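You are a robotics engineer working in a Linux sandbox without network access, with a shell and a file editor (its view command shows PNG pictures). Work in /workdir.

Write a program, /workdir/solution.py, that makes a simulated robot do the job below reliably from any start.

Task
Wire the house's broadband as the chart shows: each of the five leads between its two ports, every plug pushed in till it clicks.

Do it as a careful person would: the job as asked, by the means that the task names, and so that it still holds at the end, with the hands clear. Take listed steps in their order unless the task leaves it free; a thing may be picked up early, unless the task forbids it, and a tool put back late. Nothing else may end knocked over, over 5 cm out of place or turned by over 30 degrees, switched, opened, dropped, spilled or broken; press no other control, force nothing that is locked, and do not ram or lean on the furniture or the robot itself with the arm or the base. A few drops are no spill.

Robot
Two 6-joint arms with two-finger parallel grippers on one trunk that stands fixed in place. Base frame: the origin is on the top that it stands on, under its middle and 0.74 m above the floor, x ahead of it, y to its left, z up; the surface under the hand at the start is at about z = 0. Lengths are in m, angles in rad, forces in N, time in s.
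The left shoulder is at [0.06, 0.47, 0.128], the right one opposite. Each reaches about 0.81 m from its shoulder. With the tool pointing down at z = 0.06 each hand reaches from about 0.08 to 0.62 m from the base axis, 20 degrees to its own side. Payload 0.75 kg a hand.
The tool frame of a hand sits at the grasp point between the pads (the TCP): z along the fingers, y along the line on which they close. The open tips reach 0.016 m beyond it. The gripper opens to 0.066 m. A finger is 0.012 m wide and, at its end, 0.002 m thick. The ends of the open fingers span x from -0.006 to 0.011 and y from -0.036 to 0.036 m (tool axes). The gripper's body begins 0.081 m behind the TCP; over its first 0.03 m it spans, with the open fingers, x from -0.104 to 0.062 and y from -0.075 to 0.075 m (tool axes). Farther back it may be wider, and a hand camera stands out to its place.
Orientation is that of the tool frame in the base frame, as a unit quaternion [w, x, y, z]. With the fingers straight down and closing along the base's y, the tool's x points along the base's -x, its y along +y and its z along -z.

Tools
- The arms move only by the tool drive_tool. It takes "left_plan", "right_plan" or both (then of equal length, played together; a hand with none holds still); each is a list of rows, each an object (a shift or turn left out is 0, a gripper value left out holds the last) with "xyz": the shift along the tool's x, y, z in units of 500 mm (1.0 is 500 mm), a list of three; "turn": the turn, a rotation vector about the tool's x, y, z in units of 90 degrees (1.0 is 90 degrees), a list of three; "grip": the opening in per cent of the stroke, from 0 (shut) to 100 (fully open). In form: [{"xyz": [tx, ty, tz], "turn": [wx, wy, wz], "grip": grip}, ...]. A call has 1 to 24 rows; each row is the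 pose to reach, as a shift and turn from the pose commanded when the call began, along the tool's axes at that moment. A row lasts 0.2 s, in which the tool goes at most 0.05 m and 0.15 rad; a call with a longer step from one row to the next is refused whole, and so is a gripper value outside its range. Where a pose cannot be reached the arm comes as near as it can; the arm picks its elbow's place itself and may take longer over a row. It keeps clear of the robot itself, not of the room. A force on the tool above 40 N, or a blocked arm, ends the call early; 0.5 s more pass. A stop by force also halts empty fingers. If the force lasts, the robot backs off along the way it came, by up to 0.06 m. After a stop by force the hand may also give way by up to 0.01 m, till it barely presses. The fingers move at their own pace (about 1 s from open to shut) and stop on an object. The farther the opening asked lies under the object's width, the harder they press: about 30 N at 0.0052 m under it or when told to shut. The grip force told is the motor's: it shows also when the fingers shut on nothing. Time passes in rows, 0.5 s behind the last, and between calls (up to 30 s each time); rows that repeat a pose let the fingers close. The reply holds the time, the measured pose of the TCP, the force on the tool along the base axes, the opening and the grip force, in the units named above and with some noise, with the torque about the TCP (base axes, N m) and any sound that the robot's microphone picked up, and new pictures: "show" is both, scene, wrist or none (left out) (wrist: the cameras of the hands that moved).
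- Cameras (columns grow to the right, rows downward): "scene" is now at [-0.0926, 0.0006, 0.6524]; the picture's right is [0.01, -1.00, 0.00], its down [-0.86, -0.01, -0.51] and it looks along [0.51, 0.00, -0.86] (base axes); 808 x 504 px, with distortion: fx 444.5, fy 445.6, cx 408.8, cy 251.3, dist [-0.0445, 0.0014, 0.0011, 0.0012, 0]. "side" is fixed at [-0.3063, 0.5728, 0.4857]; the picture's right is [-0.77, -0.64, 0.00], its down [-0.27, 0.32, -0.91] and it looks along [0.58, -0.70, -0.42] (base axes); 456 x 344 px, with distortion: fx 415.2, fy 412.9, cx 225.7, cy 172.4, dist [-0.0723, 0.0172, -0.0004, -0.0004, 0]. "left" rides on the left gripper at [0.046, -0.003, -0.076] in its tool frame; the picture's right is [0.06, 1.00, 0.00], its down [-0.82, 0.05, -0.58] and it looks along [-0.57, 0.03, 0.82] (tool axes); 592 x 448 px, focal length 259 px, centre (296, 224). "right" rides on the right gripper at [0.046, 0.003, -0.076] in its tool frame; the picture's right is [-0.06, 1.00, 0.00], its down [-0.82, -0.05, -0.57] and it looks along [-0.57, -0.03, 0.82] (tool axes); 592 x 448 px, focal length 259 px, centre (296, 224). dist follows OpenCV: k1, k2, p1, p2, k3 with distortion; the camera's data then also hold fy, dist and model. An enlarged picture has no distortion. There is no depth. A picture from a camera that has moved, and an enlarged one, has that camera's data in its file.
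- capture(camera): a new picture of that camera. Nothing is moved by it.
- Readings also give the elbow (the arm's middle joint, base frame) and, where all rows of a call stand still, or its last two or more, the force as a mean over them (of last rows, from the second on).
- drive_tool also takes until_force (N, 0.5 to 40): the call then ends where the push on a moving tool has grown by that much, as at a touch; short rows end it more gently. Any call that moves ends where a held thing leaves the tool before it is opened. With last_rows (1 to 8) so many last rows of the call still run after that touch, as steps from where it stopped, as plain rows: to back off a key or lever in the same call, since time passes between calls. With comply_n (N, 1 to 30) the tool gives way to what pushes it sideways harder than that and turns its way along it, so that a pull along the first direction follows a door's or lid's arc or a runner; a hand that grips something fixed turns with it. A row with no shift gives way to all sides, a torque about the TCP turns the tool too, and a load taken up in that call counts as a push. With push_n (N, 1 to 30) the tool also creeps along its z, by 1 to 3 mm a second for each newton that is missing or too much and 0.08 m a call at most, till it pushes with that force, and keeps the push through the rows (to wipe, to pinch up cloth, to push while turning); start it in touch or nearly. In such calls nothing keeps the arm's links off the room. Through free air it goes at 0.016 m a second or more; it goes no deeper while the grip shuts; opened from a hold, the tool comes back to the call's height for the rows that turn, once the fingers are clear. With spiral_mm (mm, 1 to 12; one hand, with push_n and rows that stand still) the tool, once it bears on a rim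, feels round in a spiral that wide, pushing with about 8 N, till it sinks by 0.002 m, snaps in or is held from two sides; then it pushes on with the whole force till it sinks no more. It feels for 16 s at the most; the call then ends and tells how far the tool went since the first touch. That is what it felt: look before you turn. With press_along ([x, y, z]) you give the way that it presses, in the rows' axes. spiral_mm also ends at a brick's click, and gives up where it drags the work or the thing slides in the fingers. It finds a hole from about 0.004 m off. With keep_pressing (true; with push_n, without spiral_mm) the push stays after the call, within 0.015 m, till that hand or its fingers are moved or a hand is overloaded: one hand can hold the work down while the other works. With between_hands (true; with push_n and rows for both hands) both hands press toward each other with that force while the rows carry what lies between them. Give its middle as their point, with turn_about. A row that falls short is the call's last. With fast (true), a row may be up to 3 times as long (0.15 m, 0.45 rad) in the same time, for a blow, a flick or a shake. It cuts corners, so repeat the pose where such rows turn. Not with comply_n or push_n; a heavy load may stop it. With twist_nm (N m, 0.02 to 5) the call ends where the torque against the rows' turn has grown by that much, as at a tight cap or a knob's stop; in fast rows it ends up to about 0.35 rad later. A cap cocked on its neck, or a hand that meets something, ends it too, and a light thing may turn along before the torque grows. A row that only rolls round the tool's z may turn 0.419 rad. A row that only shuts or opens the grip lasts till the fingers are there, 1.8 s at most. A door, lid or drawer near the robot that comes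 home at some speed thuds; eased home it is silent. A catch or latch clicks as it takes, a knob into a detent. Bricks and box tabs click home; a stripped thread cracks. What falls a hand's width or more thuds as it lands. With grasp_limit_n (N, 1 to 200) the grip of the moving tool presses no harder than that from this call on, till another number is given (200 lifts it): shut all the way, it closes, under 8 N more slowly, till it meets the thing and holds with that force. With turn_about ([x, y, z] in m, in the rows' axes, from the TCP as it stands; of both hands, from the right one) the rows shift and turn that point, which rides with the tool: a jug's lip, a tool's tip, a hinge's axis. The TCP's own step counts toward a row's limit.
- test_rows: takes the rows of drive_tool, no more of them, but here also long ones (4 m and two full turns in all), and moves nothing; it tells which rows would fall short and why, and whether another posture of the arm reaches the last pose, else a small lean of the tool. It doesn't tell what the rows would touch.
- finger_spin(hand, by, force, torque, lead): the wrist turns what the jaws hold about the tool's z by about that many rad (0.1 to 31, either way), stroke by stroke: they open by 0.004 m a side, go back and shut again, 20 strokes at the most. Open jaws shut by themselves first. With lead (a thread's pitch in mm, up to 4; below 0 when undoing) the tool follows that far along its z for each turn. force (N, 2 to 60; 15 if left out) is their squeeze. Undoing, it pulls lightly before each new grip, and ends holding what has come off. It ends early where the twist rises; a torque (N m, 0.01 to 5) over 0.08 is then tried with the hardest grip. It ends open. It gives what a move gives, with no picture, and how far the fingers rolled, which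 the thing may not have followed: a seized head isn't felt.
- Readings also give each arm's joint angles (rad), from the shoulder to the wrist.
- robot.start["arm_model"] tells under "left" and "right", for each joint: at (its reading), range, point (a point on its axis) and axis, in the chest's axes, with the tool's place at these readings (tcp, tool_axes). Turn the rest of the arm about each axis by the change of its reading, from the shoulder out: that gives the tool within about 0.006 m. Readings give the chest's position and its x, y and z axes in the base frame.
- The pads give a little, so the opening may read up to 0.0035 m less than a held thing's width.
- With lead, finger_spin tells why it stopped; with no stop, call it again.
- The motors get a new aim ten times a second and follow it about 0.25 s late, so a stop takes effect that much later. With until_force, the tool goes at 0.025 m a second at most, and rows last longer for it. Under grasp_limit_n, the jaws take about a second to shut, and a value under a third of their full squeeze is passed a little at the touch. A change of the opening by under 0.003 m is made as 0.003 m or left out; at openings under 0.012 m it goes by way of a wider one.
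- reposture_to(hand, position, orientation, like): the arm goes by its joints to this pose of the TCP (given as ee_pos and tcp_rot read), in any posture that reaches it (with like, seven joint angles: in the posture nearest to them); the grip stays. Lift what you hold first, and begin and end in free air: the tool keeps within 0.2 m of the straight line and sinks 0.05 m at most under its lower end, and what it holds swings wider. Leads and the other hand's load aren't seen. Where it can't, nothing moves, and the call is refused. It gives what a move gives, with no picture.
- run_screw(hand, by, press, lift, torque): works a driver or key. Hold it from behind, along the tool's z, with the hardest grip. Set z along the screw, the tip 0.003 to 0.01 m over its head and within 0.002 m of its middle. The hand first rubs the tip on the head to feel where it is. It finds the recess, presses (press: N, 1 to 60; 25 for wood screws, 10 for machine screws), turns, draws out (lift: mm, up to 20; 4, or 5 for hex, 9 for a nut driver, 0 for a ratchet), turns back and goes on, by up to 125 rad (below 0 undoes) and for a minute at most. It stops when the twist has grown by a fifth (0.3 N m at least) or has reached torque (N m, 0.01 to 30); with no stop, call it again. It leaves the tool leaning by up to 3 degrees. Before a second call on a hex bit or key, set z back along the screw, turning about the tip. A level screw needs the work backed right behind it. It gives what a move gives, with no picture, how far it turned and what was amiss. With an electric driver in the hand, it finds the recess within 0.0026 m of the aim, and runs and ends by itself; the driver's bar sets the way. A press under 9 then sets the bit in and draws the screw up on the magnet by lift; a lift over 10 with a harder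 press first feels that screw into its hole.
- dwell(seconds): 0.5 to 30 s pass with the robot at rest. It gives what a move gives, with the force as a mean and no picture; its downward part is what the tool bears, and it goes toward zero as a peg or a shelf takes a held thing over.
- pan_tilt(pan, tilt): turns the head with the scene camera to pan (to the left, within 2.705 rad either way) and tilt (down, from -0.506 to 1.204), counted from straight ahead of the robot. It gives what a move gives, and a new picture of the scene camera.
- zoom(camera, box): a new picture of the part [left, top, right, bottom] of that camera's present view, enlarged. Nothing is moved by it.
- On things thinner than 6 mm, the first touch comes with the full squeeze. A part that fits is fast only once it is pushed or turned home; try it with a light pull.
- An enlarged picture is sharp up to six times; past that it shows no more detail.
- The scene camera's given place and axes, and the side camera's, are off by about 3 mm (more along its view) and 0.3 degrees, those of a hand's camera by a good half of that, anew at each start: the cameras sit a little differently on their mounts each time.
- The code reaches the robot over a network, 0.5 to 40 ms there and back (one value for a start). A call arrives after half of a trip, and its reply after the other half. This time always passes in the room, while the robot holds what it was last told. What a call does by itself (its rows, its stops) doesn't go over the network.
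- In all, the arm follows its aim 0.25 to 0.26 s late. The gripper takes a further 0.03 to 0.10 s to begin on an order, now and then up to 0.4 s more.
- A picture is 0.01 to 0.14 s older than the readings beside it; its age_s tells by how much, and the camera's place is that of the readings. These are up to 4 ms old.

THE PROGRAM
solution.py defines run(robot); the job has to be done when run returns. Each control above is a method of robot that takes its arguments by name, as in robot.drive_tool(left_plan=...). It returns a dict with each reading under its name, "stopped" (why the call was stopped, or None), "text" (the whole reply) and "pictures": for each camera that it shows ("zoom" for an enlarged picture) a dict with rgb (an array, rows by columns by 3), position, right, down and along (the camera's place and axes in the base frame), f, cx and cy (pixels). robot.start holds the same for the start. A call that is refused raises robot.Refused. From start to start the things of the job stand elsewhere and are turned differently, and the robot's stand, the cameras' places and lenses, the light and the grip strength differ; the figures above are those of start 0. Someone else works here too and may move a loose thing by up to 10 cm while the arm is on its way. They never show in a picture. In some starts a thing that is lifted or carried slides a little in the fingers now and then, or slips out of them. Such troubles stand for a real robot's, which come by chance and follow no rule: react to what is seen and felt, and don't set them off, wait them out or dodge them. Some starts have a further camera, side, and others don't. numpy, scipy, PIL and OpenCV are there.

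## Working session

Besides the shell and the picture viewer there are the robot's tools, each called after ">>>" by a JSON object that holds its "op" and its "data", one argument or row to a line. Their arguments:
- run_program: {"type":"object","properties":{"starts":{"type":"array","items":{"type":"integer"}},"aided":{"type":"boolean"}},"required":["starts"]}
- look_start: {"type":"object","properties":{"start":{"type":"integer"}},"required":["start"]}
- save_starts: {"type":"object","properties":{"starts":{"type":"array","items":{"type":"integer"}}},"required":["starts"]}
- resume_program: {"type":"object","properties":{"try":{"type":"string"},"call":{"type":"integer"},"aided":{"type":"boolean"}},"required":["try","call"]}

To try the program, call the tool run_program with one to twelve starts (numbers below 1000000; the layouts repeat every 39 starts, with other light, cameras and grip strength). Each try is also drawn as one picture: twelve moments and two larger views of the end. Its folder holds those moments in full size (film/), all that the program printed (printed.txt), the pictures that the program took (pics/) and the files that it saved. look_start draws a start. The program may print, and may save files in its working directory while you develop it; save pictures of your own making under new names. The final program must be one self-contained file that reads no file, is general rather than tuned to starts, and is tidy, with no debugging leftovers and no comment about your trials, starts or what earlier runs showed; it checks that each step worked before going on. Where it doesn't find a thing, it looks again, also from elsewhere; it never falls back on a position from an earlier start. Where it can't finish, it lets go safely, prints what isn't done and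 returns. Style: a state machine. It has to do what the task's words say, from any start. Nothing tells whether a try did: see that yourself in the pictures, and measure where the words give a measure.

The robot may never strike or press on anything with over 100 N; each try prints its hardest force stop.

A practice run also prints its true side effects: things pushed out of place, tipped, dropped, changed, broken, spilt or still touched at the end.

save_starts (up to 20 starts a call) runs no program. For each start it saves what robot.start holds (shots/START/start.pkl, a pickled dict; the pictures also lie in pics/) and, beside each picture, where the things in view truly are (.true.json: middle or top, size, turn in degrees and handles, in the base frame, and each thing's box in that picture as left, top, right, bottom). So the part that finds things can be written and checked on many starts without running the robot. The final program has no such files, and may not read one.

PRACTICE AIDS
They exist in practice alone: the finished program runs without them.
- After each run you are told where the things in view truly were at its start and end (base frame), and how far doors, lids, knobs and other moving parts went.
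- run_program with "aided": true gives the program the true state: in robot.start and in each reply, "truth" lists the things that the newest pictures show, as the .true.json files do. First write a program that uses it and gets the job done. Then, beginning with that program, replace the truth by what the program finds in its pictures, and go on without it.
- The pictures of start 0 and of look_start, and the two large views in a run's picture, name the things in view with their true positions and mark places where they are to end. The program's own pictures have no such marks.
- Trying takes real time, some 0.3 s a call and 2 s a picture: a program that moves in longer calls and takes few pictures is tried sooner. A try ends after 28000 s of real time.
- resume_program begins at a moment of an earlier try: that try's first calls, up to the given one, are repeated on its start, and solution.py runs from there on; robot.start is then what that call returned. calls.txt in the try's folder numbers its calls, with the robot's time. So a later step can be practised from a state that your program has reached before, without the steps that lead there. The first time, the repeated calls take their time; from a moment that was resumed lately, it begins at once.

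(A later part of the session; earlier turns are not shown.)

```bash
cd /workdir && ls && wc -l src/*.py dev/*.py && cat src/a_geom.py src/e_arm.py
```

```text
dev
pics
runs
shots
solution.py
src
start0
   200 src/a_geom.py
    96 src/b_board.py
   173 src/c_plug.py
    66 src/d_chart.py
    94 src/d_survey.py
   294 src/e_arm.py
   375 src/f_job.py
    29 dev/an1.py
    21 dev/an2.py
    19 dev/an3.py
    10 dev/an4.py
    13 dev/an5.py
    13 dev/an6.py
    12 dev/build.py
    15 dev/cam.py
    15 dev/cl.py
    21 dev/col.py
    12 dev/d1.py
    37 dev/fing.py
    39 dev/geo1.py
    23 dev/geo2.py
    58 dev/geo3.py
    71 dev/geo4.py
    22 dev/kin.py
    29 dev/lib0.py
    15 dev/mont.py
    13 dev/r1.py
    16 dev/rs.py
    41 dev/t1.py
    45 dev/t2.py
    13 dev/t3.py
    19 dev/t4.py
    44 dev/t5.py
    10 dev/t6.py
     9 dev/tb.py
    12 dev/tc.py
    26 dev/tf.py
    29 dev/th.py
    38 dev/tr.py
    21 dev/ts.py
    31 dev/vis.py
   100 dev/x0.py
  2239 total
import itertools
from dataclasses import dataclass

import cv2
import numpy as np
from scipy import ndimage
from scipy.optimize import linear_sum_assignment
from scipy.spatial.transform import Rotation

MM = 0.001
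DEG = np.pi / 180


# ------------------------------------------------------------------ geometry

def rot(vector):
    return Rotation.from_rotvec(vector).as_matrix()


def rotvec(matrix):
    return Rotation.from_matrix(matrix).as_rotvec()


def pose(position=(0, 0, 0), turn=(0, 0, 0)):
    """A 4 x 4 pose from a position and a rotation vector or matrix."""
    T = np.eye(4)
    T[:3, :3] = turn if np.ndim(turn) == 2 else rot(turn)
    T[:3, 3] = position
    return T


def flat_pose(x, y, z, yaw):
    return pose((x, y, z), (0, 0, yaw))


def inv(T):
    return pose(-T[:3, :3].T @ T[:3, 3], T[:3, :3].T)


def move(T, points):
    return np.asarray(points) @ T[:3, :3].T + T[:3, 3]


def difference(A, B):
    """Shift and turn that take pose A to pose B, along the axes of A."""
    D = inv(A) @ B
    return np.r_[D[:3, 3], rotvec(D[:3, :3])]


def stepped(T, step):
    return T @ pose(step[:3], step[3:])


def spread_at(T, spread):
    """The covariance of a small step in one frame, given its spreads in a frame that lies at T in it."""
    R = T[:3, :3]
    A = np.block([[R, np.cross(T[:3, 3], R.T).T], [np.zeros((3, 3)), R]]) * spread
    return A @ A.T


def yaw_of(T):
    return np.arctan2(T[1, 0], T[0, 0])


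def wrap(angle):
    return (angle + np.pi) % (2 * np.pi) - np.pi


def unit(v):
    return v / np.maximum(np.linalg.norm(v, axis=-1, keepdims=True), 1e-12)


def norm(v):
    return np.linalg.norm(v, axis=-1)


def grid(*axes):
    return np.stack(np.meshgrid(*axes, indexing="ij"), -1).reshape(-1, len(axes))


def blur(image, sigma):
    return cv2.GaussianBlur(np.asarray(image, np.float32), (0, 0), sigma)


def logs(rgb):
    return np.log(np.asarray(rgb, np.float32) + 5)


class View:
    """A picture without distortion, and the pose that is read for its camera."""

    def __init__(self, picture):
        self.rgb = np.asarray(picture["rgb"], np.float32)[..., :3]
        self.height, self.width = self.rgb.shape[:2]
        self.f = float(picture["f"])
        self.centre = np.array([picture["cx"], picture["cy"]], float) - 0.5
        axes = np.array([picture["right"], picture["down"], picture["along"]], float).T
        self.T = pose(picture["position"], rot(rotvec(axes)))

    def pixels(self, points):
        """Where points, given in the camera's frame, fall in the picture."""
        return self.f * points[..., :2] / np.maximum(points[..., 2:], 1e-3) + self.centre

    def inside(self, pixels, margin=1):
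        u, v = pixels[..., 0], pixels[..., 1]
        return (u >= margin) & (u <= self.width - 1 - margin) & (v >= margin) & (v <= self.height - 1 - margin)


def sample(image, pixels):
    """Bilinear samples of an image at an array of (column, row) places."""
    flat = np.asarray(pixels, np.float32).reshape(-1, 2)
    padded = np.zeros((-(-len(flat) // 1024) * 1024, 2), np.float32)
    padded[:len(flat)] = flat
    out = cv2.remap(image, padded.reshape(-1, 1024, 2), None, cv2.INTER_LINEAR, borderMode=cv2.BORDER_REPLICATE)
    return out.reshape((-1,) + image.shape[2:])[:len(flat)].reshape(pixels.shape[:-1] + image.shape[2:])


# -------------------------------------------------------------- edge fitting

class Edges:
    """Points on a model's edges: place, direction, the side that counts as outward, the step in
    brightness expected that way (0: any change of colour), how far to search at most, and a tag."""

    def __init__(self):
        self.parts = []

    def line(self, start, end, outward, count, step=0, reach=1.0, tag=0):
        start, end = np.array(start, float), np.array(end, float)
        places = start + (end - start) * ((np.arange(count) + 0.5) / count)[:, None]
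        self.parts.append(np.c_[places, np.tile(np.r_[unit(end - start), outward, step, reach, tag], (count, 1))])

    def table(self):
        return np.vstack(self.parts) if self.parts else np.zeros((0, 12))


def find_edges(view, T, table, reach, hidden=None):
    """Looks across each model edge for the picture's edge. Gives the image normals, the places found,
    which points could be looked at and which of them showed an edge."""
    points = move(T, table[:, :3])
    pixels = view.pixels(points)
    along = unit(view.pixels(move(T, table[:, :3] + 1e-4 * table[:, 3:6])) - pixels)
    normal = along[:, ::-1] * [1, -1]
    outward = view.pixels(move(T, table[:, :3] + 1e-4 * table[:, 6:9])) - pixels
    normal *= np.where((normal * outward).sum(1) < 0, -1, 1)[:, None]
    limit = np.maximum(np.minimum(reach, table[:, 10]) * view.f / points[:, 2].clip(0.02), 1.6)
    half = int(min(limit.max(), 40)) + 3
    offsets = np.arange(-half, half + 1.0)
    lines = pixels[:, None] + offsets[:, None] * normal[:, None]
    profile = sum(sample(view.rgb, lines + k * along[:, None]) for k in (-1.2, 0, 1.2)) / 3
    slope = ndimage.gaussian_filter1d(profile, 0.8, axis=1, order=1)
    strength = np.where(table[:, 9:10] == 0, norm(slope) / np.sqrt(3), slope.mean(2) * table[:, 9:10])
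    peak = np.zeros(strength.shape, bool)
    peak[:, 1:-1] = (strength[:, 1:-1] >= strength[:, :-2]) & (strength[:, 1:-1] > strength[:, 2:])
    peak &= (np.abs(offsets) <= limit[:, None]) & (strength > 1.5)
    merit = np.where(peak, np.sqrt(strength.clip(0)) * np.exp(-0.7 * (offsets / limit[:, None]) ** 2), 0)
    best = merit.argmax(1).clip(1, len(offsets) - 2)
    rows = np.arange(len(table))
    a, b, c = (strength[rows, best + k] for k in (-1, 0, 1))
    shift = offsets[best] + (0.5 * (a - c) / np.minimum(a - 2 * b + c, -1e-6)).clip(-1, 1)
    visible = view.inside(pixels, 3) & (points[:, 2] > 0.02)
    if hidden is not None:
        visible &= sample(hidden, pixels) < 0.5
    return normal, pixels + shift[:, None] * normal, visible, visible & (merit[rows, best] > 0)


class Fit:
    """A model's pose in the camera's frame, and how well the picture bears it out."""

    def __init__(self, T, table, visible, agree, information):
        self.T, self.table, self.visible, self.agree, self.information = T, table, visible, agree, information

    def share(self, *tags):
        """The share of the visible edge points, of these tags or of all, that lie on edges."""
        chosen = self.visible & (np.isin(self.table[:, 11], tags) if tags else True)
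        return (self.agree & chosen).sum() / max(chosen.sum(), 6)

    def count(self, *tags):
        return int((self.agree & np.isin(self.table[:, 11], tags)).sum())


def fit_edges(view, T, model, prior, reaches, hidden=None):
    """Moves the pose T (model to camera) till the edges of model(T) lie on the picture's.
    prior is (pose, spread or covariance of its six coordinates); reaches are search widths in m."""
    mean, spread = prior
    belief = np.linalg.inv(spread) if np.ndim(spread) == 2 else np.diag(1 / np.square(spread))
    for reach in reaches:
        table = model(T)
        normal, found, visible, seen = find_edges(view, T, table, reach, hidden)
        tolerance = max(0.4 * reach * view.f / max(T[2, 3], 0.03), 0.7)
        for _ in range(4):
            points = move(T, table[:, :3])
            error = ((found - view.pixels(points)) * normal).sum(1)
            pull = np.c_[normal, -(normal * points[:, :2]).sum(1) / points[:, 2]] * view.f / points[:, 2:]
            pull = pull @ T[:3, :3]
            J = np.c_[pull, np.cross(table[:, :3], pull)]
            weight = seen / (1 + (error / tolerance) ** 2) ** 2 / (2 * tolerance) ** 2
            information = J.T @ (J * weight[:, None])
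            T = stepped(T, np.linalg.solve(information + belief, J.T @ (weight * error) + belief @ difference(T, mean)))
    error = ((found - view.pixels(move(T, table[:, :3]))) * normal).sum(1)
    return Fit(T, table, visible, seen & (np.abs(error) < 1.5 * tolerance), information)


# ------------------------------------------------------------------- the arms

JOINTS = [0, 1, 3, 4, 5, 6]                                   # the six that move, of the seven that are read
STIFFNESS = np.array([43, 330, 330, 55, 140, 9])              # N m / rad
FRICTION = np.array([[-2.5, -12, -10, -4, -5, -4],            # how far a joint's aim leads it as it turns back,
                     [2.5, 8, 7, 4, 5, 4]]) * 1e-3            # and as it turns on (rad)
JOINT_NOISE = np.array([1.3, 1.2, 1.4, 3, 2, 4]) * 1e-3       # how far a small turn misses its mark (rad)
HEAVY = np.array([0, 1, 1, 0, 0, 0], bool)                    # the shoulder and the elbow
WAIST_LEAD = 0.142                                            # the waist's aim can't stay farther ahead of it (rad)
OPEN = 0.066
FINGER_TIP = np.array([[8.5, 0, 16], [-1.5, 0, 16]]) * MM     # the corners of a finger's end, tool frame


class Trouble(Exception):
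    """A step did not work."""


def tool_turn(lean):
    """The tool's axes with the fingers down and leaning forward by this angle."""
    return rot((0, -lean, 0)) @ np.diag([-1.0, 1.0, -1.0])


def above(T, height):
    return pose((0, 0, height)) @ T


def finger_edges(width):
    """The outline of the fingers' ends, as the hand's camera sees it."""
    edges, y = Edges(), width / 2 / MM + 0.15
    for s in (-1, 1):
        scale = np.array([1, s, 1]) * MM
        edges.line(scale * [7.5, y, 16], scale * [-0.5, y, 16], (0, -s, 0), 10, 1)
        edges.line(scale * [-1.8, y, 14], scale * [-5.25, y, -6], (-1, 0, 0), 12, 1)
        edges.line(scale * [8.7, y + 3.6, 14], scale * [10.1, y + 14.8, 0], (1, 0, 0), 12, 1)
    return edges.table()


class Chain:
    """The kinematics of an arm."""

    def __init__(self, model, chest):
        self.at = np.array(model["at"])[JOINTS]
        self.limits = np.array(model["range"])[JOINTS]
        self.points = move(chest, np.array(model["point"])[JOINTS])
        self.axes = unit(np.array(model["axis"])[JOINTS]) @ chest[:3, :3].T
        self.tool = chest @ pose(model["tcp"], rotvec(np.array(model["tool_axes"]).T))
        self.wrist = move(inv(self.tool), self.points[4])
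        self.span = norm(np.diff(self.points[[1, 2, 4]], axis=0)).sum()

    def forward(self, q):
        """The tool's pose and its Jacobian, in the base's axes."""
        T, axes, points = np.eye(4), [], []
        for turn, axis, point in zip(rot(self.axes * (q - self.at)[:, None]), self.axes, self.points):
            axes.append(T[:3, :3] @ axis)
            points.append(move(T, point))
            T = T @ pose(point - turn @ point, turn)
        T = T @ self.tool
        return T, np.c_[np.cross(axes, T[:3, 3] - np.array(points)), axes].T

    def inverse(self, T, q):
        """The joint angles for a pose, found from q on, or None."""
        for _ in range(40):
            now, J = self.forward(q)
            error = np.r_[T[:3, 3] - now[:3, 3], rotvec(T[:3, :3] @ now[:3, :3].T)]
            if norm(error) < 1e-5:
                return q
            step = np.linalg.solve(J.T @ J + 1e-4 * np.eye(6), J.T @ error)
            q = (q + step * min(1, 0.4 / norm(step))).clip(*self.limits.T)
        return None

    def ease(self, T):
        """From 0 to 1: how far a pose lies from a stretched arm, a straight wrist, the joints' ends and the mast."""
        wrist = move(T, self.wrist)
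        stretch = (self.span - norm(wrist - self.points[1]) - 0.006) / 0.03
        mast = (norm(wrist[:2] - [-0.06, 0]) - 0.15) / 0.04
        if min(stretch, mast) <= 0:
            return 0.0
        q = self.inverse(T, self.at)
        if q is None:
            return 0.0
        ends = (np.abs(q[:, None] - self.limits).min() - 0.08) / 0.2
        return float(np.clip(min(stretch, mast, ends, (q[4] - 0.08) / 0.3), 0, 1))


class Arm:
    """One arm. Poses passed in and out are true ones: the readings, corrected by what the hand's camera has seen."""

    def __init__(self, robot, side):
        self.robot, self.side = robot, side
        self.sign = 1 if side == "left" else -1
        start = robot.start
        self.chain = Chain(start["arm_model"][side], pose(start["chest position"], np.array(start["chest axes"]).T))
        self.offset, self.twist, self.clicked = np.zeros(3), np.eye(3), False
        self.note(start)
        self.aim, self.aim_lost = self.read, True
        self.friction = FRICTION.copy()
        self.wide = View(start["pictures"][side])
        self.mount = self.camera = inv(self.read) @ self.wide.T
        self.white = None

    def note(self, reply):
        side = self.side
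        w, x, y, z = reply[side + "_tcp_rot"]
        self.reply = reply
        self.clicked |= any(line.startswith("heard") and "snap" in line for line in reply["text"].splitlines())
        self.read = pose(reply[side + "_ee_pos"], Rotation.from_quat([x, y, z, w]).as_matrix())
        self.force = np.array(reply[side + "_wrist_force"], float)
        self.width = reply[side + "_gripper_width"]
        self.q = np.array(reply[side + "_joint angles"])[JOINTS]
        q = self.chain.inverse(self.read, self.q)
        if q is not None and norm(q - self.q) < 0.004:
            self.q = (q + self.q) / 2

    def true(self, T):
        return pose(T[:3, 3] + self.offset, T[:3, :3] @ self.twist)

    def as_read(self, T):
        return pose(T[:3, 3] - self.offset, T[:3, :3] @ self.twist.T)

    @property
    def tool(self):
        return self.true(self.read)

    def correct(self, view, truly):
        """Takes note that the camera truly was at this pose when it took the picture."""
        read, tool = self.as_read(view.T @ inv(self.camera)), truly @ inv(self.camera)
        self.offset, self.twist = tool[:3, 3] - read[:3, 3], rot(rotvec(read[:3, :3].T @ tool[:3, :3]))

    def ease(self, *poses):
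        return min(self.chain.ease(self.as_read(T)) for T in poses)

    def drive(self, aims, opening=None, **options):
        """Sends the motors through these aims (as read), a row each. Tells why it was stopped, if it was."""
        for first in range(0, len(aims), 24):
            part = aims[first:first + 24]
            rows = []
            for aim in part:
                step = difference(self.aim, aim)
                rows.append({"xyz": (step[:3] / 0.5).tolist(), "turn": (step[3:] / (np.pi / 2)).tolist()})
                if opening is not None:
                    rows[-1]["grip"] = float(np.clip(100 * opening / OPEN, 0, 100))
            self.note(self.robot.drive_tool(**{self.side + "_plan": rows}, **options))
            stopped = self.reply["stopped"]
            if stopped:
                way = [stepped(a, t * difference(a, b)) for a, b in zip([self.aim] + part, part)
                       for t in np.linspace(0, 1, 21)]
                self.aim = self.read if "now the measured one" in stopped else min(
                    way, key=lambda T: norm(difference(T, self.read) * [1, 1, 1, 0.1, 0.1, 0.1]))
                self.aim_lost = True
                trace("stopped", stopped)
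                return stopped
            self.aim = part[-1]
        return None

    def line(self, start, end, pace):
        step = difference(start, end)
        rows = int(max(1, np.ceil(norm(step[:3]) / pace), np.ceil(norm(step[3:]) / min(0.13, 6 * pace))))
        return [stepped(start, step * k / rows) for k in range(1, rows + 1)]

    def go(self, *targets, pace=0.035, opening=None, **options):
        """Moves in straight lines through the targets."""
        aims = [self.aim]
        for target in targets:
            aims += self.line(aims[-1], self.as_read(target), pace)
        self.friction = FRICTION.copy()
        return self.drive(aims[1:] + aims[-1:], opening, **options)

    def grip(self, opening):
        self.drive([self.aim], opening)

    def jacobian(self, held):
        """How a frame held in the tool moves, along its own axes, with each joint."""
        J, here = self.chain.forward(self.q)[1], self.tool @ held
        lever = here[:3, 3] - self.tool[:3, 3]
        return np.r_[here[:3, :3].T @ (J[:3] + np.cross(J[3:].T, lever).T), here[:3, :3].T @ J[3:]]

    def lead(self):
        """How far the joints' aims lie beyond the joints."""
        aim = self.chain.inverse(self.chain.forward(self.q)[0] @ inv(self.read) @ self.aim, self.q)
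        return np.zeros(6) if aim is None else aim - self.q

    def drive_lead(self, lead, pace=0.015, hold=1, **options):
        """Puts the joints' aims this far beyond where the joints are."""
        start, onto_reading = self.lead(), self.read @ inv(self.chain.forward(self.q)[0])
        rows = int(np.abs(lead - start).max() / pace) + 1
        aims = [onto_reading @ self.chain.forward(self.q + part)[0] for part in np.linspace(start, lead, rows + 1)[1:]]
        return self.drive(aims + aims[-1:] * hold, **options)

    def turn_joints(self, turn, learn=True):
        """Turns each joint by so much, allowing for its friction, and learns that friction."""
        way, columns = (turn > 0).astype(int), np.arange(6)
        inset = np.minimum(np.ptp(self.friction, axis=0) / 2, 0.004)
        resting = self.lead().clip(self.friction[0] + inset, self.friction[1] - inset)
        q, before = self.q, self.lead()
        stopped = self.drive_lead(np.where(turn == 0, resting, self.friction[way, columns] + turn))
        if learn and not stopped:
            surprise = (self.lead() - self.friction[way, columns]) * (turn != 0)
            self.friction[way, columns] += surprise * np.where(np.abs(surprise) > 2.5 * JOINT_NOISE, 0.9, 0.4)
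            self.friction[1 - way, columns] = np.where(way, np.minimum(self.friction[0], self.friction[1] - 0.003),
                                                       np.maximum(self.friction[1], self.friction[0] + 0.003))
        trace("nudge", turn, before, self.q - q, self.lead())
        return stopped

    def advance(self, held, target):
        """Moves a frame held in the tool forward to the target. The shoulder and the elbow never turn back in this."""
        wanted = np.c_[difference(self.tool @ held, target), np.eye(6)[0]]
        turn, onward = np.linalg.solve(self.jacobian(held), wanted).T
        return self.turn_joints(np.where(HEAVY & (turn * onward < 0), 0, turn))

    def nudge(self, held, target, allowance, forward=False, learn=True):
        """Brings a held frame toward the target with those joints that are likely to leave the least error.
        allowance is the error that matters along and about each of that frame's axes."""
        allowance = np.array(allowance, float)
        J, wanted = self.jacobian(held) / allowance[:, None], difference(self.tool @ held, target) / allowance
        onward, lead, choices = np.linalg.solve(J, np.eye(6)[0]), self.lead(), []
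        for moving in map(np.array, itertools.product((False, True), repeat=6)):
            used, turn = J[:, moving], np.zeros(6)
            turn[moving] = np.linalg.solve(used.T @ used + 600 * np.eye(moving.sum()), used.T @ wanted)
            if not (forward and (HEAVY & (turn * onward < 0)).any()):
                slack = np.abs(np.where(turn > 0, self.friction[1], self.friction[0]) - lead)
                doubt = (JOINT_NOISE + 0.2 * (slack - 0.005).clip(0)) * moving
                choices.append((norm(J @ turn - wanted) ** 2 + 0.6 * norm(norm(J.T) * doubt) ** 2, turn))
        return self.turn_joints(min(choices, key=lambda choice: choice[0])[1], learn)

    def settle(self, held, target, allowance, tries):
        """Nudges till the held frame is within the allowance of the target; tells whether it got there."""
        for left in range(tries, -1, -1):
            if (np.abs(difference(self.tool @ held, target)) <= allowance).all():
                return True
            if left == 0 or self.nudge(held, target, allowance):
                return False

    def press(self, held, target, force):
        """Leads the joints so that a held frame keeps in line with the target and pushes along its x with this force.
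        The waist can keep up only so much, so a harder push is a brief one."""
        J = self.jacobian(held)
        error = difference(self.tool @ held, target)
        onward, straighten, centre = np.linalg.solve(J, np.c_[np.eye(6)[0], error * [0, 0, 0, 1, 1, 1], error * [0, 1, 1, 0, 0, 0]]).T
        edge = np.where(onward > 0, self.friction[1], self.friction[0])
        lead = edge + 0.001 * onward + straighten + centre + J[0] * force / STIFFNESS
        self.friction += 0.5 * straighten
        trace("press", force, lead[0])
        if abs(lead[0]) < WAIST_LEAD:
            return self.drive_lead(lead)
        return self.drive_lead(lead, 0.075, hold=3) or self.relax()

    def relax(self):
        """Takes the push off."""
        return self.drive_lead(FRICTION.mean(0), 0.03)

    def park(self):
        """Goes up and aside, out of the head camera's view of the table."""
        place = pose((0.24, self.sign * 0.45, 0.22), tool_turn(0))
        self.go(above(self.tool, max(0.13 - self.tool[2, 3], 0)), place)
        self.grip(OPEN)
        self.regain_aim()

    def regain_aim(self):
        """After a stop the commanded pose is only roughly known; this commands a known one. For free air only."""
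        if self.aim_lost:
            self.aim, self.aim_lost = self.read, False
            self.note(self.robot.reposture_to(
                hand=self.side, position=self.read[:3, 3].tolist(), like=list(self.reply[self.side + "_joint angles"]),
                orientation=np.roll(Rotation.from_matrix(self.read[:3, :3]).as_quat(), 1).tolist()))
            trace("regained", difference(self.aim, self.read))

    def look(self, at, zoom):
        """A picture of the hand's camera, enlarged about a point, with the mask of what the fingers hide."""
        size = np.array([self.wide.width, self.wide.height])
        half = size / (2 * zoom)
        middle = self.wide.pixels(move(inv(self.tool @ self.camera), at)).clip(half, size - half)
        box = np.r_[middle - half, middle + half].round().astype(int).tolist()
        view = View(self.robot.zoom(camera=self.side, box=box)["pictures"]["zoom"])
        view.T = self.true(view.T @ inv(self.mount)) @ self.camera
        hidden = np.zeros((view.height, view.width), np.uint8)
        inner = max(self.width, 0.014) / 2 / MM - 0.3
        finger = np.array([[9, inner, 16.3], [-1.8, inner, 16.3], [-16.5, inner, -70], [-16.5, inner + 200, -70],
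                           [15, inner + 47, -40]]) * MM
        for s in (-1, 1):
            corners = view.pixels(move(inv(self.camera), finger * [1, s, 1]))
            cv2.fillPoly(hidden, [corners.round().astype(np.int32)], 1)
        return view, hidden.astype(np.float32)

    def find_fingers(self):
        """Finds how the camera sits on the hand, from where it sees the open fingers; tells whether it could."""
        view, _ = self.look(move(self.tool, FINGER_TIP[1]), 1.8)
        table, given = finger_edges(self.width), inv(self.mount)
        fit = fit_edges(view, given, lambda _: table, (given, np.full(6, 0.003)), np.array([7, 5, 3, 2, 1.5, 1]) * MM)
        trace("fingers", self.side, fit.share(), difference(given, fit.T), view=view, fits=[fit])
        if fit.share() > 0.75:
            self.camera = inv(fit.T)
        return fit.share() > 0.75
```

```bash
cd /workdir && cat src/f_job.py
```

```text
# -------------------------------------------------------------------- the job

LEANS = np.array([30, 25, 35, 20, 40]) * DEG
CARRY_HEIGHT = 0.088
HEAD_POSES = [(0, 0.9), (0.3, 0.9), (-0.3, 0.9), (0, 0.7), (0, 1.1)]
PUSHES = (6, 9, 12, 13, 17, 21, 25, 29)
SQUARE = np.r_[3 * MM, 1.5 * MM, 1.5 * MM, [0.3 * DEG] * 3]
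CENTRED = np.r_[1.2 * MM, 0.4 * MM, 0.4 * MM, 0.6 * DEG, 0.7 * DEG, 0.6 * DEG]
ENTERED = 3.6 * MM
MOST_ROUNDS = 14


def grasp_pose(lean, back=0.0):
    """The tool in a plug's frame, with the finger ends just above the table and behind the boot's front."""
    corners = FINGER_TIP @ tool_turn(lean).T
    return pose((-5.7 * MM - back - corners[:, 0].max(), 0, -4.8 * MM - corners[:, 2].min()), tool_turn(lean))


def ahead(T, distance):
    return T @ pose((distance, 0, 0))


def level(T):
    return flat_pose(*T[:3, 3], yaw_of(T))


@dataclass
class Step:
    """One errand: an arm takes a plug to its port, or to a place on the table."""
    plug: Plug
    port: str
    arm: Arm
    grasp: np.ndarray
    cost: float
    place: np.ndarray = None


class Job:
    """The state machine. Each state does its part, checks it and gives the next state."""

    def __init__(self, robot):
        self.robot, self.head = robot, Head(robot)
        self.arms = [Arm(robot, "left"), Arm(robot, "right")]
        self.board = self.chart = self.table = self.step = self.arm = self.held = None
        self.wired, self.failures, self.rounds, self.attempts = set(), [], 0, 0

    def run(self):
        state = self.clear_view
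        while state:
            trace("state", state.__name__)
            try:
                state = state()
            except (Trouble, self.robot.Refused) as trouble:
                print(f"{state.__name__}: {trouble}")
                trace("trouble", state.__name__, str(trouble))
                state = self.recover if self.step and state != self.recover else None
        if self.chart is None:
            print("Not done: no lead is wired.")
        for colour, ports in (self.chart or {}).items():
            for port in set(ports) - self.wired:
                print(f"Not done: the {colour} lead is not in {port}.")

    # Getting to know the place

    def clear_view(self):
        for arm in self.arms:
            arm.park()
        return self.find_board

    def find_board(self):
        for pan, tilt in HEAD_POSES:
            self.head.turn(pan, tilt)
            self.board = find_board(self.head.zoom(grid([0.33, 0.53], [-0.42, 0.38], [PORT_HEIGHT])))
            if self.board is not None:
                trace("board", self.board[:3, 3], yaw_of(self.board))
                return self.read_chart
        raise Trouble("the ports were not found")

    def read_chart(self):
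        corners = move(self.board, grid([CHART_BEHIND], [-0.36, 0.24], [-0.03, 0.32]))
        for pan, tilt in HEAD_POSES:
            self.head.turn(pan, tilt)
            self.chart = read_chart(self.head.zoom(corners), self.board)
            if self.chart:
                return self.calibrate
        raise Trouble("the chart could not be read")

    def calibrate(self):
        """Each hand looks at its fingers and at the ports, to learn how it lies beside its readings."""
        for arm in self.arms:
            middle = PORTS["LAN 2"] + 0.01 if arm.sign > 0 else (PORTS["ROOM 2"] + PORTS["ROOM 3"]) / 2
            fingers = arm.find_fingers()
            for back, aside in ((0.12, 0), (0.15, 0.02), (0.10, 0.01)):
                place = self.board @ pose((-back, middle + arm.sign * aside, 0.045), tool_turn(25 * DEG))
                arm.go(place)
                fingers = fingers or arm.find_fingers()
                view, hidden = arm.look(move(self.board, [0, middle, 0]), 1.8)
                fit = sight_ports(view, hidden, arm.camera, self.board, PORTS, np.r_[[8 * MM] * 3, 2 * DEG, 2 * DEG, 3 * DEG])
                if fingers and fit.share() > 0.8 and fit.agree.sum() > 200:
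                    break
            else:
                arm.park()
                raise Trouble(f"the {arm.side} hand did not see the ports")
            arm.correct(view, self.board @ inv(fit.T))
            trace("calibrated", arm.side, np.r_[arm.offset, rotvec(arm.twist)], view=view, fits=[fit])
            arm.park()
        return self.survey

    # Choosing what to do next

    def survey(self):
        self.step = None
        self.rounds += 1
        if len(self.wired) == len(PORTS):
            return None
        if self.rounds > MOST_ROUNDS:
            raise Trouble("too many tries")
        for pan, tilt in HEAD_POSES:
            self.head.turn(pan, tilt)
            views = [self.head.zoom(grid([0.06, self.board[0, 3]], ys, [0])) for ys in ([-0.52, 0.03], [-0.03, 0.52])]
            self.table = Survey(views, self.board)
            steps = [step for colour in self.chart for step in self.steps_for(colour)]
            trace("survey", survey=self.table, steps=steps)
            if steps:
                self.step = min(steps, key=lambda step: step.cost)
                self.arm = self.step.arm
                trace("step", self.step.plug.colour, self.step.port, self.arm.side, self.step.place is not None)
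                return self.hover
        raise Trouble("no loose plug was found")

    def loose_plugs(self, colour):
        plugs = [plug for plug in self.table.plugs[colour] if plug.score > (0.7 if colour == "grey" else 0.6)]
        return [plug for plug in plugs if self.table.at(self.table.open, move(plug.T, BOOT.mean(0))) > 0.5]

    def steps_for(self, colour):
        ports = [port for port in self.chart[colour] if port not in self.wired]
        plugs = self.loose_plugs(colour)[:len(ports)]
        if len(plugs) == 2:
            left = plugs[0].T[:3, 1] + plugs[1].T[:3, 1]
            pairs = zip(sorted(plugs, key=lambda plug: -plug.T[:3, 3] @ left), ports)
        else:
            pairs = itertools.product(plugs, ports)
        steps = []
        for plug, port in pairs:
            step = self.direct_step(plug, port) or self.staging_step(plug, port)
            if step:
                way = norm(port_pose(self.board, port)[:2, 3] - plug.T[:2, 3])
                step.cost += way / 0.1 + 10 * self.table.crowding(plug.T, colour) + 3 * (len(plugs) < len(ports))
                step.cost += 2 * len(ports) + 2 * self.failures.count(port)
                steps.append(step)
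        return steps

    def port_ease(self, arm, port, grasp):
        seat = port_pose(self.board, port)
        return arm.ease(seat @ grasp, ahead(seat, -0.05) @ grasp)

    def direct_step(self, plug, port):
        steps = []
        for arm, (rank, lean) in itertools.product(self.arms, enumerate(LEANS)):
            grasp = grasp_pose(lean)
            ease = min(arm.ease(plug.T @ grasp, above(plug.T, 0.05) @ grasp), self.port_ease(arm, port, grasp))
            if ease > 0.3:
                lever = abs(port_pose(self.board, port)[1, 3] - arm.chain.points[0][1])
                steps.append(Step(plug, port, arm, grasp, 1 - ease + 0.05 * rank + lever))
        return min(steps, key=lambda step: step.cost, default=None)

    def staging_step(self, plug, port):
        """A step that lays the plug down where an arm that reaches its port can take it."""
        grasps = [grasp_pose(lean) for lean in LEANS]
        taker = max(self.arms, key=lambda arm: self.port_ease(arm, port, grasps[0]))
        arm, grasp = max(itertools.product(self.arms, grasps), key=lambda pair: pair[0].ease(
            plug.T @ pair[1], above(plug.T, 0.05) @ pair[1]))
        if arm.ease(plug.T @ grasp) == 0:
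            return None
        places = [flat_pose(x, y, LYING_HEIGHT, yaw) for x, y, yaw in grid(
            self.board[0, 3] - np.arange(0.08, 0.2, 0.015), np.arange(-0.12, 0.121, 0.015), [0])]
        costs = [10 * self.table.crowding(place, plug.colour, 8 * MM) + norm(place[:2, 3] - plug.T[:2, 3]) / 0.1
                 for place in places]
        for k in np.argsort(costs):
            spare = pose((0, 0.02 * taker.sign, 0))
            if arm.ease(places[k] @ grasp) > 0.5 and taker.ease(inv(spare) @ places[k] @ grasps[0]) > 0.7:
                return Step(plug, port, arm, grasp, 2.0, places[k])
        return None

    # Taking a plug

    def see_plug(self, expected, reach, turn):
        """Looks for the step's plug on the table, near where it is expected. Gives its pose."""
        arm, colour = self.arm, self.step.plug.colour
        view, hidden = arm.look(move(expected, BOOT.mean(0)), 2.5)
        arm.white = np.median(view.rgb[hidden < 0.5], 0)
        to_camera = inv(view.T)
        T = to_camera @ expected
        tones = Tones(view, arm.white, T[2, 3], hidden)
        across = np.arange(-reach, reach + MM, 1.3 * MM)
        shifts = grid(across, across, np.array([-0.3, 0, 0.3]) * reach) @ to_camera[:3, :3].T
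        poses = [T @ pose(turn=(0, 0, yaw)) for yaw in np.arange(-turn, turn + DEG, 6 * DEG)]
        score, T = best_poses(tones, poses, shifts, colour, 1)[0]
        fit, contacts = fit_plug(tones, T, colour, [5 * MM] * 3 + [5 * DEG, 5 * DEG, 6 * DEG], 4 * MM)
        trace("plug", score, contacts, fit.share(), difference(expected, view.T @ fit.T), view=view, fits=[fit])
        if score < 0.6 or fit.share() < 0.5:
            raise Trouble(f"the {colour} plug is not where it was seen")
        return view.T @ fit.T

    def hover(self):
        arm, step = self.arm, self.step
        place = step.plug.T @ pose((0.005, 0, 0.024)) @ step.grasp
        if arm.go(above(place, 0.09), place, opening=0.044):
            raise Trouble("the hand was stopped on its way to the plug")
        step.plug.T = level(self.see_plug(step.plug.T, 0.02, 12 * DEG))
        return self.descend

    def descend(self):
        arm, plug, held = self.arm, self.step.plug, inv(self.step.grasp)
        allowance = [1.5 * MM, 1.2 * MM, 1.0 * MM, 3 * DEG, 3 * DEG, 3 * DEG]
        arm.go(above(plug.T, 0.014) @ self.step.grasp, opening=0.025)
        arm.settle(held, above(plug.T, 0.012), np.multiply(allowance, [1, 1, 3, 1, 1, 1]), 3)
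        plug.T = level(self.see_plug(plug.T, 0.006, 6 * DEG))
        arm.nudge(held, above(plug.T, 0.005), allowance)
        arm.settle(held, plug.T, allowance, 3)
        error = difference(plug.T, arm.tool @ held)
        trace("down", error, arm.force)
        if abs(error[1]) > 4 * MM or error[2] > 5 * MM:
            raise Trouble("the fingers did not get down beside the plug")
        return self.grasp

    def grasp(self):
        arm = self.arm
        arm.grip(0)
        trace("width", arm.width)
        if not 0.0118 < arm.width < 0.0145:
            raise Trouble("the fingers did not close on the plug alone")
        error = difference(self.step.plug.T, arm.tool @ inv(self.step.grasp))
        self.held = inv(self.step.grasp) @ pose((-error[0], 0, -error[2]))
        return self.lift

    def see_held(self, view, reach):
        """Finds anew how the plug sits in the fingers."""
        arm, colour = self.arm, self.step.plug.colour
        if arm.width < 0.009:
            raise Trouble("the plug has slipped out of the fingers")
        T = inv(arm.camera) @ self.held
        tones = Tones(view, arm.white, T[2, 3])
        fit, contacts = fit_plug(tones, T, colour, [3 * MM, 2 * MM, 3 * MM, 1 * DEG, 10 * DEG, 1 * DEG], reach)
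        trace("held", contacts, fit.share(), difference(self.held, arm.camera @ fit.T),
              difference(inv(self.step.grasp), arm.camera @ fit.T), view=view, fits=[fit])
        if not contacts:
            raise Trouble("the plug does not sit in the fingers as it should")
        self.held = arm.camera @ fit.T

    def lift(self):
        arm = self.arm
        plug = arm.tool @ self.held
        if arm.go(above(arm.tool, CARRY_HEIGHT - plug[2, 3]), pace=0.02):
            raise Trouble("the lead is caught")
        if self.step.place is not None:
            return self.lay_down
        self.see_held(arm.look(move(arm.tool @ self.held, CONTACTS), 3.5)[0], 6 * MM)
        return self.carry

    def lay_down(self):
        arm, place = self.arm, self.step.place
        arm.go(above(place, CARRY_HEIGHT - LYING_HEIGHT) @ inv(self.held), above(place, 0.012) @ inv(self.held), pace=0.025)
        arm.settle(self.held, above(place, 0.002), [5 * MM, 5 * MM, 2 * MM] + [5 * DEG] * 3, 2)
        return self.let_go

    # Plugging it in

    def tip_error(self):
        """Where the held plug's tip lies in the frame of its port."""
        return difference(port_pose(self.board, self.step.port), self.arm.tool @ self.held @ TIP)

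    def carry(self):
        arm, port = self.arm, port_pose(self.board, self.step.port)
        tip = inv(self.held @ TIP)
        via = above(ahead(port, -0.035), CARRY_HEIGHT - PORT_HEIGHT)
        clear = min(-0.035 - move(inv(port), (arm.tool @ self.held @ TIP)[:3, 3])[0], 0)
        if arm.go(pose(port[:3, 0] * clear) @ arm.tool, via @ tip, ahead(port, -0.026) @ tip, pace=0.022):
            raise Trouble("the lead is caught")
        self.attempts = 0
        self.sight(4 * MM, 24)
        return self.line_up

    def sight(self, spread, least):
        """Sees the held plug and its port in one picture, and corrects the poses of both."""
        arm, port = self.arm, self.step.port
        view, hidden = arm.look(move(arm.tool @ self.held, CONTACTS + [0, 0, 0.004]), 3.5)
        self.see_held(view, 5 * MM)
        hidden = np.maximum(hidden, plug_mask(view, inv(arm.camera) @ self.held))
        fit = sight_ports(view, hidden, arm.camera, self.board, [port], np.r_[[spread] * 3, [spread / 0.25] * 3])
        before = arm.tool
        if fit.agree.sum() >= least and fit.share() > 0.6:
            arm.correct(view, self.board @ inv(fit.T))
        trace("sight", fit.agree.sum(), fit.share(), difference(before, arm.tool), self.tip_error(), view=view, fits=[fit])
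        if least > 20 and (fit.agree.sum() < least or fit.share() <= 0.6):
            raise Trouble(f"{port} is not in sight")

    def line_up(self):
        """Brings the tip up to the port in ever shorter steps."""
        arm, port = self.arm, port_pose(self.board, self.step.port)
        for depth in (-19, -14, -9.5, -6, -3.5):
            arm.advance(self.held @ TIP, ahead(port, depth * MM))
            trace("at", self.tip_error())
            if depth == -14:
                self.sight(1.2 * MM, 16)
        self.sight(0.6 * MM, 10)
        return self.enter

    def enter(self):
        """Centres the tip and feeds it in, or backs off for another go."""
        arm, port, tip = self.arm, port_pose(self.board, self.step.port), self.held @ TIP
        self.attempts += 1
        force = 0
        for _ in range(10):
            error = self.tip_error()
            if error[0] >= ENTERED:
                return self.push_home
            aside = np.abs(error[1:3]).max()
            if force >= 6 or (np.abs(error[3:]) > 2.2 * DEG).any():
                break
            if error[0] > 1.3 * MM or (error[0] > 0 and aside < 0.9 * MM):
                force += 2
                arm.press(tip, port, force)
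            else:
                depth = error[0] + 3 * MM if aside < 0.7 * MM else min(error[0] + 1.5 * MM, -0.8 * MM)
                arm.nudge(tip, ahead(port, depth), CENTRED, forward=True, learn=depth < 0)
            trace("enter", force, self.tip_error(), arm.force)
        arm.relax()
        if self.attempts == 6:
            raise Trouble(f"the plug did not go into {self.step.port}")
        arm.go(ahead(port, -0.026) @ inv(tip), pace=0.01)
        self.sight(1.5 * MM, 16)
        return self.line_up

    def push_home(self):
        arm, port = self.arm, port_pose(self.board, self.step.port)
        arm.clicked = False
        for force in PUSHES:
            arm.press(self.held @ TIP, port, force)
            trace("push", force, self.tip_error(), arm.force, arm.clicked)
            if arm.clicked:
                break
        arm.relax()
        if not arm.clicked:
            raise Trouble(f"the plug did not click into {self.step.port}")
        self.wired.add(self.step.port)
        return self.let_go

    def let_go(self):
        arm = self.arm
        arm.grip(0.022)
        self.held = None
        arm.go(pose(arm.tool[:3, 2] * -0.012) @ above(arm.tool, 0.03), pace=0.012)
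        arm.park()
        return self.survey

    def recover(self):
        """Gets the hand free after a step that failed, with what it holds laid down."""
        arm = self.arm
        self.failures.append(self.step.port)
        arm.relax()
        if self.held is not None and arm.width > 0.003:
            plug = arm.tool @ self.held
            if plug[2, 3] > 0.03:
                back = min(-0.09 - move(inv(self.board), plug[:3, 3])[0], 0)
                plug = pose(self.board[:3, 0] * back) @ plug
                arm.go(plug @ inv(self.held), pace=0.015)
                arm.go(flat_pose(*plug[:2, 3], 0.012, yaw_of(plug)) @ inv(self.held), pace=0.015)
        return self.let_go


def run(robot):
    Job(robot).run()
```

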